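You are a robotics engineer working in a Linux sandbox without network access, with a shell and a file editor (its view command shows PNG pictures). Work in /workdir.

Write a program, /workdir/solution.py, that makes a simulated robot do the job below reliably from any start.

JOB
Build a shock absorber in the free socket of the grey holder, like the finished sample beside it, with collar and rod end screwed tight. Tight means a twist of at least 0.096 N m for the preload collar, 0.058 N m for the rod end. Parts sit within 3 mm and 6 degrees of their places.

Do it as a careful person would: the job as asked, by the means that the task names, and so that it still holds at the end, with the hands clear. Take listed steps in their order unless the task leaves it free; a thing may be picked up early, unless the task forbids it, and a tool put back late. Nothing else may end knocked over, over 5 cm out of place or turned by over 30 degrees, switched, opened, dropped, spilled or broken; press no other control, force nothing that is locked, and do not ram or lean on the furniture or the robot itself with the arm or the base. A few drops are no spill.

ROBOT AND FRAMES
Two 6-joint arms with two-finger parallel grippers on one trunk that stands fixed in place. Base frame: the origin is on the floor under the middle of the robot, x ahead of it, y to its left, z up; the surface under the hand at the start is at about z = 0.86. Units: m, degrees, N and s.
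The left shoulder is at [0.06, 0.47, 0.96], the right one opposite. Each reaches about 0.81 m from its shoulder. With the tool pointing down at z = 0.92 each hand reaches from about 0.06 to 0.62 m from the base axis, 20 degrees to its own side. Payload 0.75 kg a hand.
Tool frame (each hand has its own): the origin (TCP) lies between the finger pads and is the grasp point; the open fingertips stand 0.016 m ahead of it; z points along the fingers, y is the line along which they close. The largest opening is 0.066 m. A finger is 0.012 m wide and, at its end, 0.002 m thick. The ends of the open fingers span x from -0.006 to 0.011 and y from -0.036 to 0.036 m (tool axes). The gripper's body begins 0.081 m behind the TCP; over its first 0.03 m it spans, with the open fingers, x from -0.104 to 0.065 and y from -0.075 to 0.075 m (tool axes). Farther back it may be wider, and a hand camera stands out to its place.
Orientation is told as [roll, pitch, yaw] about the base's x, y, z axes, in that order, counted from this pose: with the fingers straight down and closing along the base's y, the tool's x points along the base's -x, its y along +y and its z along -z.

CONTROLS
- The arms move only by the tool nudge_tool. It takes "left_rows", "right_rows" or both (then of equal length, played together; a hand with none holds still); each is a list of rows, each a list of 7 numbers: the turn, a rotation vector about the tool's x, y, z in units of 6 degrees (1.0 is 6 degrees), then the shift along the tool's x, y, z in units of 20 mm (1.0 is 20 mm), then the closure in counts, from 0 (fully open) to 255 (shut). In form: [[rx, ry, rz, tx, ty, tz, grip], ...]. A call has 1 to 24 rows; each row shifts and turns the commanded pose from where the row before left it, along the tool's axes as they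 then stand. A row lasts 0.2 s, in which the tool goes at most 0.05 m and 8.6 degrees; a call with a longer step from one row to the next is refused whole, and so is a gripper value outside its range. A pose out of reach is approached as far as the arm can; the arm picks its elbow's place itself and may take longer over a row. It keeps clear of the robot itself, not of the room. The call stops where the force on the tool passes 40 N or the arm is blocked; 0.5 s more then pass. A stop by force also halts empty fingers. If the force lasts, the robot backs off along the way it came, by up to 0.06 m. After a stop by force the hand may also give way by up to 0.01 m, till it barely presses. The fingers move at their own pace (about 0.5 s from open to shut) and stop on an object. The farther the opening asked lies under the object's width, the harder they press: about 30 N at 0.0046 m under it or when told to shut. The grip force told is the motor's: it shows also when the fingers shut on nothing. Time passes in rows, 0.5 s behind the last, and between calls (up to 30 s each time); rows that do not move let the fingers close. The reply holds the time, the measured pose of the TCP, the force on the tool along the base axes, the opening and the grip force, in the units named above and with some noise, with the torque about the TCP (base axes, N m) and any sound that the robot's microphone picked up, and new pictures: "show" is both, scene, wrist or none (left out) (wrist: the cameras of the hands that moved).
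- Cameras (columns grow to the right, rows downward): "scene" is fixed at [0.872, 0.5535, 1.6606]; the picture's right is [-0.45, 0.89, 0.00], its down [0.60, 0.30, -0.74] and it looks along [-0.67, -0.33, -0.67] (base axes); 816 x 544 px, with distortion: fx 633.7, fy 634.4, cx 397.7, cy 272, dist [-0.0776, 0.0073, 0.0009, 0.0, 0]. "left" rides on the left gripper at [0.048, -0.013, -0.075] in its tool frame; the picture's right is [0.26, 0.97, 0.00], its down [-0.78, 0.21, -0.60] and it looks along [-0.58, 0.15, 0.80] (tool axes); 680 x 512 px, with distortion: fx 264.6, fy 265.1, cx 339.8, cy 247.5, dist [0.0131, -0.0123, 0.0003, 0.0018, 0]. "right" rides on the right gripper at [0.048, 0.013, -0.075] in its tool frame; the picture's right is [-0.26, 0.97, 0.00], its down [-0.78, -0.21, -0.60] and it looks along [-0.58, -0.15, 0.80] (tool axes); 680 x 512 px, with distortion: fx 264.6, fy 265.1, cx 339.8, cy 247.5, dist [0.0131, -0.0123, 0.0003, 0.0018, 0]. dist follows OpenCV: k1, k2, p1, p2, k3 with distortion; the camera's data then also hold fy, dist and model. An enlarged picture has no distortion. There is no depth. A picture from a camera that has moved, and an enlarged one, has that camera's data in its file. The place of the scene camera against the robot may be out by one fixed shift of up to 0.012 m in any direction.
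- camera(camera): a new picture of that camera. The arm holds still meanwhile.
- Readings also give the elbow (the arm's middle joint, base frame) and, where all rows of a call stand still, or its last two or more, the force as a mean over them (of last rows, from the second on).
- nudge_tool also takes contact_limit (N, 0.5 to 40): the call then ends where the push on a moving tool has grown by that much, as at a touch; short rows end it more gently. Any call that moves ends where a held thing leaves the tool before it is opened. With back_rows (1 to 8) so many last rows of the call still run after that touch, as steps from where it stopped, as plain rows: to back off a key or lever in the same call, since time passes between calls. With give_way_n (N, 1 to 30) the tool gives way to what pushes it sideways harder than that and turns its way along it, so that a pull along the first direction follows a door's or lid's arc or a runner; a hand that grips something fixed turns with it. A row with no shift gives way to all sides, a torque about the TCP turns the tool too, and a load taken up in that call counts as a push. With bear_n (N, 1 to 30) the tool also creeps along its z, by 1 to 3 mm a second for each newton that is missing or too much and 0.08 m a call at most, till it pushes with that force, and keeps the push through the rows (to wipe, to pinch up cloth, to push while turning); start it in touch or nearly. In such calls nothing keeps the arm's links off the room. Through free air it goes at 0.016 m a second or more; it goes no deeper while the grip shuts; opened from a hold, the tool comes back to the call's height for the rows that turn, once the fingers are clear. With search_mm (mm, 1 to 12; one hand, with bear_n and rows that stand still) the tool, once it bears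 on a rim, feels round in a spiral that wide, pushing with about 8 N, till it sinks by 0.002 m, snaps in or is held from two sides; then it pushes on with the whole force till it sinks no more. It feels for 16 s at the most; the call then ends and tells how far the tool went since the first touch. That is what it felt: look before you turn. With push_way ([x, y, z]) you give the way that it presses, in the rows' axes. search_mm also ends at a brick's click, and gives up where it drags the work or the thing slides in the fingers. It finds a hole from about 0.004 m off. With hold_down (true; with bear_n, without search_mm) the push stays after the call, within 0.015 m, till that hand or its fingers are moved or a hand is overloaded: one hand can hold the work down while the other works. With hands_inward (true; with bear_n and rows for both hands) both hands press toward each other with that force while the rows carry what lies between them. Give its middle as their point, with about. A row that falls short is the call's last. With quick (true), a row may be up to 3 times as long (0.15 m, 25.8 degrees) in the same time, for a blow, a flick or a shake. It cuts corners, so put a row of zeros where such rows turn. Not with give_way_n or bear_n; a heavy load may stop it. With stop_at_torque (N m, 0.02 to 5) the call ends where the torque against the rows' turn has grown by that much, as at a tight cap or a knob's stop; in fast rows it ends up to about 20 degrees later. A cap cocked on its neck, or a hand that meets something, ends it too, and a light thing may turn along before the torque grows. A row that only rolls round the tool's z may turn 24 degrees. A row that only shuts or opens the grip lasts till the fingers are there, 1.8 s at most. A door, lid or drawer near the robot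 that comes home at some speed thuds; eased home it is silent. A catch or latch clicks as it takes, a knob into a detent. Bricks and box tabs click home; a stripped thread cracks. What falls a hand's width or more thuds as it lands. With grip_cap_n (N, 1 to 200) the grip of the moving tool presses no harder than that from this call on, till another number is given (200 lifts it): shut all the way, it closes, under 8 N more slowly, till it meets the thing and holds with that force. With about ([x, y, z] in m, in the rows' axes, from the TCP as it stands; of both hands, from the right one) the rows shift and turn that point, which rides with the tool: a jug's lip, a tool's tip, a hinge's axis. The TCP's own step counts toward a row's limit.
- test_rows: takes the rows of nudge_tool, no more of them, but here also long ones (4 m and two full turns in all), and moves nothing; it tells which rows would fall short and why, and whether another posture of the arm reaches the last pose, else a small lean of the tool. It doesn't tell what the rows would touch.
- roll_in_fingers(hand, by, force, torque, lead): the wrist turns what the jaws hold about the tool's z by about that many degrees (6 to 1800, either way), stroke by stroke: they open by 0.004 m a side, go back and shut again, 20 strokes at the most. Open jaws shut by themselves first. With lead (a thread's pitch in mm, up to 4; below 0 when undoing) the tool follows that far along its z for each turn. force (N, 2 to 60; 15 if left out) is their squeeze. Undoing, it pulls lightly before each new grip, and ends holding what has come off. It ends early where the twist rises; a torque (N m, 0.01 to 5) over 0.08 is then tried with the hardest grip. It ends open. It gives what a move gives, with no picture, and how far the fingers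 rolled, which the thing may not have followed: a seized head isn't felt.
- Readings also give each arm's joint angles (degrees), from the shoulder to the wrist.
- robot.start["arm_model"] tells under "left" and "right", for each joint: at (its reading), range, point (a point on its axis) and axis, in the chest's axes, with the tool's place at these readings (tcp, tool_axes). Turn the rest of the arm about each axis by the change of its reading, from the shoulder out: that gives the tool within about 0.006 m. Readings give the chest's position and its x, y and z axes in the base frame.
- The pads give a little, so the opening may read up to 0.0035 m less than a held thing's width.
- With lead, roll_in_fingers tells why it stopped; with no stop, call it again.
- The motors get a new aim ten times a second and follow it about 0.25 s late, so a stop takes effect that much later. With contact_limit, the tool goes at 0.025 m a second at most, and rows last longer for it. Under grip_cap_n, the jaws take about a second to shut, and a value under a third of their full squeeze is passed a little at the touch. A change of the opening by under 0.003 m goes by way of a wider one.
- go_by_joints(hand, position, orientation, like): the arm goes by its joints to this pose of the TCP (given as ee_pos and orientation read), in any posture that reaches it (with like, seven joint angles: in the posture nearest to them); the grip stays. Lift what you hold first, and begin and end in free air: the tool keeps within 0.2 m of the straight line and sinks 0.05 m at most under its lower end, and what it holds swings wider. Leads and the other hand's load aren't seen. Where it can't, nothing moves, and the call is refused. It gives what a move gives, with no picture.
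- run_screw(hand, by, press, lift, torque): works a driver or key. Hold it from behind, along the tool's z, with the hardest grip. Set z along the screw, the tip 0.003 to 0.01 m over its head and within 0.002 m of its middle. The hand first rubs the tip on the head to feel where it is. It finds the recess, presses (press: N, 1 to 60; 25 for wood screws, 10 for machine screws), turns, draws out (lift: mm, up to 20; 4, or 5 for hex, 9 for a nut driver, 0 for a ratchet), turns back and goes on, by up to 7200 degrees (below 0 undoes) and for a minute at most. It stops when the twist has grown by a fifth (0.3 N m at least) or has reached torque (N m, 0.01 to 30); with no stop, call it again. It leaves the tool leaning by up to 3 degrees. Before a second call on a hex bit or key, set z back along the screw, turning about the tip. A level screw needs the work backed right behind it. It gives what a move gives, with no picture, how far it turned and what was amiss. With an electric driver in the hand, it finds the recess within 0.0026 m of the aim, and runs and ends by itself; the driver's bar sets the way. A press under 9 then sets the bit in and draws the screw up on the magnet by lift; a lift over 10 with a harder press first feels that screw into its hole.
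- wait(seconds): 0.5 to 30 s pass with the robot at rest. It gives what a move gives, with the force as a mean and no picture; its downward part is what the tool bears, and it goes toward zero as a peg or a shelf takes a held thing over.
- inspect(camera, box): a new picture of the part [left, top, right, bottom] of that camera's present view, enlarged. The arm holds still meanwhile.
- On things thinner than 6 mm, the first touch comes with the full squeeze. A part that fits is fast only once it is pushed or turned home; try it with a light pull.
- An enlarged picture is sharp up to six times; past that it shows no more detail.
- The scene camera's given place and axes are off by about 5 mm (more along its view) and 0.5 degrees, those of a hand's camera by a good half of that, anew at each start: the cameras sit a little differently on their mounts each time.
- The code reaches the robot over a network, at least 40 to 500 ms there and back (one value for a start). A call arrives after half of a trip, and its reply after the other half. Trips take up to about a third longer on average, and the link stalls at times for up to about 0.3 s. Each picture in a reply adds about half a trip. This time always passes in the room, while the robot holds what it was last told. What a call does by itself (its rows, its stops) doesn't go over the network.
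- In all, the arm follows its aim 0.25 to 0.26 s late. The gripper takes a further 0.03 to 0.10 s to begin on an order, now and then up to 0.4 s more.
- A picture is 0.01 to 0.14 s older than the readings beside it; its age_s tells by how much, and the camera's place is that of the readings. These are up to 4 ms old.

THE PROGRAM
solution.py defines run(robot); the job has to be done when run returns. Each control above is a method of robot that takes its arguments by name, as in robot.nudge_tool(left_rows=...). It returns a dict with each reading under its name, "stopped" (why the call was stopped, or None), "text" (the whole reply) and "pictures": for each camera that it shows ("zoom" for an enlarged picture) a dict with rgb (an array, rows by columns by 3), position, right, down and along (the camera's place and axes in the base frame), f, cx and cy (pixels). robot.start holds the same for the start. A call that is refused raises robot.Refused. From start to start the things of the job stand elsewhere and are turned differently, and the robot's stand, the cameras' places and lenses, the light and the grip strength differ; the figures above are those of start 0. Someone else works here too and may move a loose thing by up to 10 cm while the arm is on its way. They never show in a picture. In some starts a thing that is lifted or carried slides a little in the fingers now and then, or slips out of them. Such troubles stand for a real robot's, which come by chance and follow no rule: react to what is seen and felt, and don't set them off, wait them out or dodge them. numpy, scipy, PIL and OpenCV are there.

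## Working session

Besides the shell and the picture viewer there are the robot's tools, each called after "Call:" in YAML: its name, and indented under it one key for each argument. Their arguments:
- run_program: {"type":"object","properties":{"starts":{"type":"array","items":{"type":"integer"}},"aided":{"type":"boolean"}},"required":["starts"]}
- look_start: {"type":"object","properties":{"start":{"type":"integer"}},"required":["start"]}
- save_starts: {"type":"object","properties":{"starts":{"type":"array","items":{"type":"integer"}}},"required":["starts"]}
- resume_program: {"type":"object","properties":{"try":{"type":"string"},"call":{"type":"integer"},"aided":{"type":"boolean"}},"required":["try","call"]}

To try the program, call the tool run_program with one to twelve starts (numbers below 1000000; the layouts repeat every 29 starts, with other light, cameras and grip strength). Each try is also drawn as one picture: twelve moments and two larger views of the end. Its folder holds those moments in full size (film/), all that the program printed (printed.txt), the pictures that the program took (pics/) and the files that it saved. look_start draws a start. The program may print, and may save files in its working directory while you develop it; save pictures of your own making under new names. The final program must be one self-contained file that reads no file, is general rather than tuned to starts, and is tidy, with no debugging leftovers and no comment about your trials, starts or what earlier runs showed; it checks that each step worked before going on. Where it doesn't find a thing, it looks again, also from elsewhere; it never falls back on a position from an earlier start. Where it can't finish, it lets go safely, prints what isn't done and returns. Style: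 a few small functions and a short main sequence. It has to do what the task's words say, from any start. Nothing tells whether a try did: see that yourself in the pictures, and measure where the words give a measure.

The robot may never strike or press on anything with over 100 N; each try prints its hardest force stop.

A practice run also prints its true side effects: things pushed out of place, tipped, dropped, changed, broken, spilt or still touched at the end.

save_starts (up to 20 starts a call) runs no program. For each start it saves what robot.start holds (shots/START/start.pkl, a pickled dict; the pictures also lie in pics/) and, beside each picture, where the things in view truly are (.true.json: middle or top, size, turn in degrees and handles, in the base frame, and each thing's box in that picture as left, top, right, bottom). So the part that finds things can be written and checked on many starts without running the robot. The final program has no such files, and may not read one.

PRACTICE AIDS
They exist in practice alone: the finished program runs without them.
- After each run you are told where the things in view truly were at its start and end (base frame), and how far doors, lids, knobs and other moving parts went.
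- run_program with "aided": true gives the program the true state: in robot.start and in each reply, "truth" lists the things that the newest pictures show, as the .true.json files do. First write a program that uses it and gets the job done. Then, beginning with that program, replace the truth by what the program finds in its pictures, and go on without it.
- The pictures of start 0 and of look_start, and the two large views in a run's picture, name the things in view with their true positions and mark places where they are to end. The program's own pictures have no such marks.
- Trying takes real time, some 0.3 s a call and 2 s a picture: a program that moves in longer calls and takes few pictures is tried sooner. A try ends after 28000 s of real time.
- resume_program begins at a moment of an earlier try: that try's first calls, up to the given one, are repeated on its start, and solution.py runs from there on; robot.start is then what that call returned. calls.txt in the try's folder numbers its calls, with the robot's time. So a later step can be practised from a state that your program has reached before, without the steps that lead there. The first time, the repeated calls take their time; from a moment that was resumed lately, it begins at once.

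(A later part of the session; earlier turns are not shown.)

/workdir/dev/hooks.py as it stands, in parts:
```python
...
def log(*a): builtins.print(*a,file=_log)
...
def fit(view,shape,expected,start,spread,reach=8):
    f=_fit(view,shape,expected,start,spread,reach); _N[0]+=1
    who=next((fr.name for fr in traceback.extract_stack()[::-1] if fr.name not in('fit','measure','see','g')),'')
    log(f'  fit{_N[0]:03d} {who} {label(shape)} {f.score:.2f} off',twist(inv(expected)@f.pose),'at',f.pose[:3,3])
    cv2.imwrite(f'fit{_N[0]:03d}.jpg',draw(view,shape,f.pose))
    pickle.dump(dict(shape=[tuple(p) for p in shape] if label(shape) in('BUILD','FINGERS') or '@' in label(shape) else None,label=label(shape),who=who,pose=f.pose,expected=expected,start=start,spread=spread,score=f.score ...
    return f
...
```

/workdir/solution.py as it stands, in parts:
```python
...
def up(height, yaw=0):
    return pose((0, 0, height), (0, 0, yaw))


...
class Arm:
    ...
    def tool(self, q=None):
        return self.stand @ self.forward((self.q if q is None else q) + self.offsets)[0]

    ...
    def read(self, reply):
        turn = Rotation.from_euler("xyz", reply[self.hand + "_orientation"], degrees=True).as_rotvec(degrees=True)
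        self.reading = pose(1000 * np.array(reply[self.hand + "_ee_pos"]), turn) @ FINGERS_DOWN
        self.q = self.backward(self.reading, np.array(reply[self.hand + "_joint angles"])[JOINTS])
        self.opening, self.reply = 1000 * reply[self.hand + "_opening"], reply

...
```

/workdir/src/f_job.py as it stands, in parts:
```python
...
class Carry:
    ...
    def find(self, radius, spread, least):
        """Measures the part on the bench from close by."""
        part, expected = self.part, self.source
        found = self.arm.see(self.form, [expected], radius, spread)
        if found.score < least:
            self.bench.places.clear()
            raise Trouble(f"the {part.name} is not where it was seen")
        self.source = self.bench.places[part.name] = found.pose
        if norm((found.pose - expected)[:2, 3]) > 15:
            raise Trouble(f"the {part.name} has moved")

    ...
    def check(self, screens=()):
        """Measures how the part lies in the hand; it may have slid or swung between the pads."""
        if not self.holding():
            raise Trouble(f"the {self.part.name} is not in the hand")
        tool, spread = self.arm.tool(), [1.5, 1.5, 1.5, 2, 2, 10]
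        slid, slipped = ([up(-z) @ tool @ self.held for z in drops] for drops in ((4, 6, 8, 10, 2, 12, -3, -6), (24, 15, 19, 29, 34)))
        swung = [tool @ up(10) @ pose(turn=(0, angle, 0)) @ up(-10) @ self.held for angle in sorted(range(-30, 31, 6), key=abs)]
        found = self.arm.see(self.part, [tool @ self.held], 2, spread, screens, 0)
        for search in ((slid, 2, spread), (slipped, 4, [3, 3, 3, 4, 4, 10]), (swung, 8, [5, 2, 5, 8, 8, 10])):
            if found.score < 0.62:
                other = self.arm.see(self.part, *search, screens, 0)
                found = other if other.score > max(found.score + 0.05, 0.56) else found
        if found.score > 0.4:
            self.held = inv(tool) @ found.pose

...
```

```bash
cd /workdir; grep -v "^route\|^learn\|^likely\| sight \|^settle" runs/043_start190/log.txt | sed 's/  */ /g' | cut -c1-150 | head -50
```

```text
 fit042 check BODY 0.39 off [ 0. 0.6 -2. -0.6 0.4 4. ] at [-48. 87.1 35.7]
 fit043 check BODY 0.41 off [ 0.2 -0.1 1.1 -1.1 0.5 0.5] at [-47.9 86.4 26.8]
 fit044 check BODY 0.68 off [-1. 2.5 1.9 -2.3 -0.1 -3.6] at [-49.5 88.8 15.5]
check held [ 68.8 -0.2 62.7 -86.7 -111.6 35.2] open 12.0
travel err [-1.4 0.5 14.1] l n=36 t=91 corner [-47.4 78.4 119.1] F [-4.8, 6.7, -1.4] open 12.0 q [ 54 25 78 25 36 -34]
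 fit045 check BODY 0.66 off [-0.2 -0.2 -0.2 -0.1 0.1 -0.2] at [-49.5 86.2 43.7]
check held [ 68.9 -0.4 63. -86.5 -111.7 34.9] open 12.0
sink True err [-0.8 -0.1 0.4] l n=50 t=106 corner [-46.9 78.3 73.6] F [-3.2, 3.9, 5.1] open 11.5 q [ 54 28 82 29 31 -40]
plan_way --- shock body tilt 0 left lean 45 take -70 put -70 margin 18 score 29 [array([-49., 88., 0.])]
travel err [-0.8 -0.6 2.6] l n=53 t=111 corner [-54.4 100. 92.7] F [6.1, -6.4, -1.5] open 65.5 q [ 55 22 89 24 27 -30]
 fit046 find BODY 0.59 off [-1.3 1.1 -0.4 0.1 -0.4 -1.8] at [-50.3 89.1 -0.4]
 fit047 find BODY 0.52 off [ 1.1 -1.3 -1.3 0.1 -0.1 0.9] at [-49.2 87.8 -1.7]
 fit048 find BODY 0.50 off [ 1.2 -1.6 -1.4 0.1 -0.1 0.5] at [-49.1 87.5 -1.8]
sink True err [ 0.6 0.1 -0.8] l n=62 t=119 corner [-47.7 83.9 52.5] F [-0.7, 0.2, 2.1] open 36.5 q [ 55 27 89 29 20 -34]
 fit049 check BODY 0.71 off [0.1 0.1 0.1 0.2 0.1 1. ] at [-49.5 88.8 35.7]
check held [ 52.1 1.1 49.6 -77.4 -113.8 34.9] open 18.1
travel err [0.1 1.7 1. ] l n=66 t=125 corner [-19.1 54.3 98.3] F [-5.1, 6.9, -1.0] open 18.1 q [ 55 32 72 20 32 -23]
 fit050 check BODY 0.63 off [-0.4 0.2 -0.1 0. 0. -0.5] at [-20.9 58.7 43.9]
check held [ 52.5 0.8 49.4 -76.8 -114.1 34.7] open 18.1
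 fit052 check BODY 0.70 off [-0.3 -0.2 -0.1 -0. 0. -0.2] at [ 0.8 -1.2 33.4]
check held [ 52.5 0.5 49.6 -76.6 -114.2 34.6] open 18.1
 fit053 find_axis HOLDER 0.76 off [ 0.2 -0.1 0.5 -0.1 -0.3 0. ] at [ 0.2 -0.1 0.5]
sink True err [ 0.3 -0.4 -0.8] l n=75 t=134 corner [ 1.8 -4.5 68.7] F [0.2, -0.5, 2.4] open 18.1 q [ 57 48 50 14 36 -16]
sink True err [-0.6 0.5 -0.9] l n=76 t=135 corner [ 1.3 -3.9 62.1] F [2.2, -3.0, 1.3] open 18.1 q [ 57 48 50 14 36 -17]
sink False err [ 0.5 -0.9 1.4] l n=80 t=139 corner [ 2.1 -5.1 56.4] F [3.3, -4.1, 6.6] open 18.1 q [ 57 48 51 15 35 -17]
 fit054 check BODY 0.58 off [-0.1 0.7 0. 1. 1.6 -1.4] at [ 0.9 -0.3 2. ]
 fit055 check BODY 0.56 off [-0.9 2.3 2. 2.2 1.5 0.4] at [-0.2 1.3 1.9]
 fit056 check BODY 0.33 off [ 0. 1.5 4.8 -0. 0.1 1.3] at [ 0.7 0.5 -12.2]
 fit057 check BODY 0.56 off [-0.3 0.9 0.1 1.2 1.7 -1.3] at [ 0.7 -0.1 2. ]
check held [ 52.8 0.9 49.2 -52.6 -122.4 24.5] open 18.1
lower True
 fit058 seated BODY 0.61 off [-0.4 0.7 0.8 0.5 0.5 -1.1] at [-0.2 0.6 1.3]
seated shock body [-0.4 0.7 0.8 0.5 0.5 -1.1]
```

```bash
cd /workdir; grep -n -A14 "def find(self" dev/src_034/f_job.py; grep -n "self.find(" dev/src_034/f_job.py; python3 - <<'E'
import glob,re,collections
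S=collections.defaultdict(list)
for f in sorted(glob.glob('/workdir/runs/0[2-4]*/log.txt')):
    for l in open(f):
        m=re.match(r'\s+fit(\d+) find (\S+) ([\d.]+)',l)
        if m and m[2].isupper() and 0.25<float(m[3])<0.56: S[m[2]].append(f"{m[3]}@{f.split('/')[-2].replace('start','')}:{m[1]}")
for k,v in S.items(): print(k,*sorted(v))
E
diff dev/src_034/f_job.py src/f_job.py | grep -c '^[<>]'
```

```text
216:    def find(self, radius, spread):
217-        """Measures the part on the bench from close by."""
218-        part, expected = self.part, self.source
219-        found = self.arm.see(part, [expected], radius, spread)
220-        if found.score < 0.48:
221-            self.bench.places.clear()
222-            raise Trouble(f"the {part.name} is not where it was seen")
223-        self.source = self.bench.places[part.name] = found.pose
224-        if norm((found.pose - expected)[:2, 3]) > 15:
225-            raise Trouble(f"the {part.name} has moved")
226-
227-    def pick(self):
228-        arm, part, forward = self.arm, self.part, ahead(self.way.take)
229-
230-        def grasp(above=0):
235:        self.find(10, [5, 5, 1.5, 0.3, 0.3, 10])
237:        self.find(2, [2, 2, 1, 0.3, 0.3, 3])
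COLLAR 0.27@028_162:043 0.28@028_162:201 0.31@028_162:089 0.33@028_162:090 0.42@024_89:035 0.48@024_89:036 0.50@024_89:033
CUP 0.38@036_176:291 0.39@036_176:292 0.39@036_176:323 0.39@036_176:372 0.39@036_176:373 0.40@036_176:192 0.40@036_176:260 0.40@036_176:324 0.40@036_176:379 0.40@036_176:380 0.41@036_176:191 0.41@036_176:259 0.41@036_176:355 0.41@036_176:363 0.42@036_176:356 0.42@036_176:364 0.42@036_179:347 0.42@036_179:348 0.42@036_179:356 0.42@036_179:357 0.42@036_179:374 0.43@036_179:304 0.43@036_179:305 0.43@036_179:313 0.43@036_179:322 0.43@036_179:323 0.43@036_179:330 0.43@036_179:338 0.43@036_179:339 0.43@036_179:365 0.43@036_179:366 0.44@036_179:314 0.44@036_179:331 0.44@036_179:375 0.54@024_89:097
ROD_END 0.26@024_89:132 0.32@025_128:157 0.37@040_186:215 0.38@025_128:156 0.38@025_128:209 0.39@025_128:162 0.41@025_128:208 0.44@025_128:161
BODY 0.27@025_133:094 0.27@025_133:116 0.29@025_133:137 0.30@025_133:053 0.32@025_133:073 0.32@025_133:158 0.32@025_133:179 0.33@025_133:115 0.35@025_133:136 0.35@038_184:101 0.36@025_133:095 0.37@025_133:052 0.40@025_133:074 0.44@025_133:032 0.47@025_133:031 0.50@041_190:052 0.50@043_190:048 0.51@040_190:052 0.51@041_190:051 0.52@040_190:050 0.52@043_190:047 0.53@040_190:049 0.53@040_190:051 0.53@041_190:049 0.54@038_178:049 0.54@041_190:050
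SPRING 0.49@030_149:107 0.51@036_179:279 0.52@030_149:108 0.52@036_179:280
STOP 0.27@036_175:144
176
```

```bash
cd /workdir; python3 - <<'E'
def sub(f,a,b,n=1):
    s=open(f).read(); assert s.count(a)==n,(f,a,s.count(a)); open(f,'w').write(s.replace(a,b))
sub('src/f_job.py','''        if found.score < least:
''','''        if found.score < least - 0.08 * (part.height > 30 and not self.form.tilt):  # tall parts stand before clutter
''')
sub('src/f_job.py','''        tool, spread = self.arm.tool(), [1.5, 1.5, 1.5, 2, 2, 10]
        slid, slipped = ([up(-z) @ tool @ self.held for z in drops] for drops in ((4, 6, 8, 10, 2, 12, -3, -6), (24, 15, 19, 29, 34)))
''','''        tool, spread = self.arm.tool(), [1.5, 1.5, 1.5, 2, 2, 10]
        slid = [up(-z) @ tool @ self.held for z in (4, 6, 8, 10, 2, 12, -3, -6)]
        slipped = [up(-z) @ tool @ self.held for z in (24, 15, 19, 29, 34)]
''')
E
python3 dev/mk.py; awk 'length>125{print FILENAME": "FNR": "length}' solution.py; python3 -m pyflakes solution.py 2>&1 | head; python3 - <<'E'
import ast,re
s=open('/workdir/solution.py').read(); t=ast.parse(s)
names=[n.name for n in ast.walk(t) if isinstance(n,(ast.FunctionDef,ast.ClassDef))]+[x.id for n in t.body if isinstance(n,ast.Assign) for tt in n.targets for x in ast.walk(tt) if isinstance(x,ast.Name)]+[a.asname or a.name for n in t.body if isinstance(n,(ast.Import,ast.ImportFrom)) for a in n.names]
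print('used once:',[n for n in set(names) if len(re.findall(r'\b'+n+r'\b',s))<2])
print(sorted(((n.end_lineno-n.lineno+1,n.name) for n in ast.walk(t) if isinstance(n,ast.FunctionDef)),reverse=True)[:8])
E
python3 dev/mk.py dev/hooks.py && timeout 550 python3 dev/mock.py 3 | tail -3; rm -rf dev/src_044; cp -r src dev/src_044
```

```text
1250 lines
solution.py: 288: 133
solution.py: 323: 127
solution.py: 568: 126
solution.py: 651: 127
solution.py: 656: 126
solution.py: 660: 128
solution.py: 959: 128
solution.py: 1041: 131
solution.py: 1111: 128
solution.py: 1115: 127
python3.13: No module named pyflakes
used once: []
[(25, 'route'), (25, 'mount'), (22, 'pick'), (21, 'likely_places'), (20, 'plan_way'), (19, 'stroke'), (19, 'straighten'), (18, 'set_in')]
1352 lines
The shock absorber is built, with collar and rod end tight.
calls 456 robot time 548 cpu 19
```

```bash
cd /workdir; wc -l solution.py src/*.py; tail -30 solution.py
```

```text
  1352 solution.py
   141 src/a_geo.py
   122 src/b_see.py
    85 src/c_things.py
   245 src/d_arm.py
    77 src/e_plan.py
   580 src/f_job.py
  2602 total
spy(Carry,'check',lambda r,c,*a:f"held {twist(c.held)} open {c.arm.opening:.1f}")
for n in('find','set_in','set_down','pick'): spy(Carry,n,lambda *a,**k:None)
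for n in('find_holder','calibrate'): spy(Bench,n,lambda *a,**k:None)
for n in('bring','straighten'): spy(G,n,lambda *a,**k:None)
class Counted:
    def __init__(s,r): s.r=r; s.n=0; s.start=r.start; s.Refused=r.Refused
    def __getattr__(s,k):
        f=getattr(s.r,k)
        def g(**kw):
            try: o=f(**kw)
            except s.Refused as e: log('!! REFUSED',k,e); builtins.print('refused',k); raise
            s.n+=1
            extra=[l for l in o.get('text','').splitlines() if not any(l.startswith(x+':') for x in o)]
            if k!='inspect' and (extra or o.get('stopped')) and k!='wait': log('   >>',s.n,k,o.get('stopped'),extra)
            return o
        return g
def save(bench,name):
    r=bench.robot
    d=dict(job={k:v for k,v in vars(bench).items() if k not in('robot','arms','carry','tried','forms','lookouts')},arms=[{k:v for k,v in vars(a).items() if k!='robot'} for a in bench.arms],start=r.start,n=r.n,N=_N[0])
    pickle.dump(d,open(f'{name}.pkl','wb')); log('== saved',name,'at call',r.n,'real %.0f'%(time.time()-_T0),'cpu %.0f'%time.process_time())
def restore(robot,path):
    d=pickle.load(open(path,'rb')); robot.start=d['start']; robot.n=d['n']; _N[0]=d['N']; b=Bench.__new__(Bench); vars(b).update(d['job']); b.robot=robot; b.arms=[]; b.carry=None; b.tried=[]; b.forms={p.name:p for p in PARTS}; b.mishap=False
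    for v in d['arms']: a=Arm.__new__(Arm); vars(a).update(v); a.robot=robot; b.arms.append(a)
    b.lookouts=cycle(product(LOOKOUTS,b.arms[::-1]))
    return b
_T0=time.time(); _mount=mount
def mount(bench,part):
    save(bench,'before_'+part.name.split()[-1]); _mount(bench,part)
_run=run
def run(robot): _run(Counted(robot)); log('== end real %.0f'%(time.time()-_T0),'cpu %.0f'%time.process_time())
```

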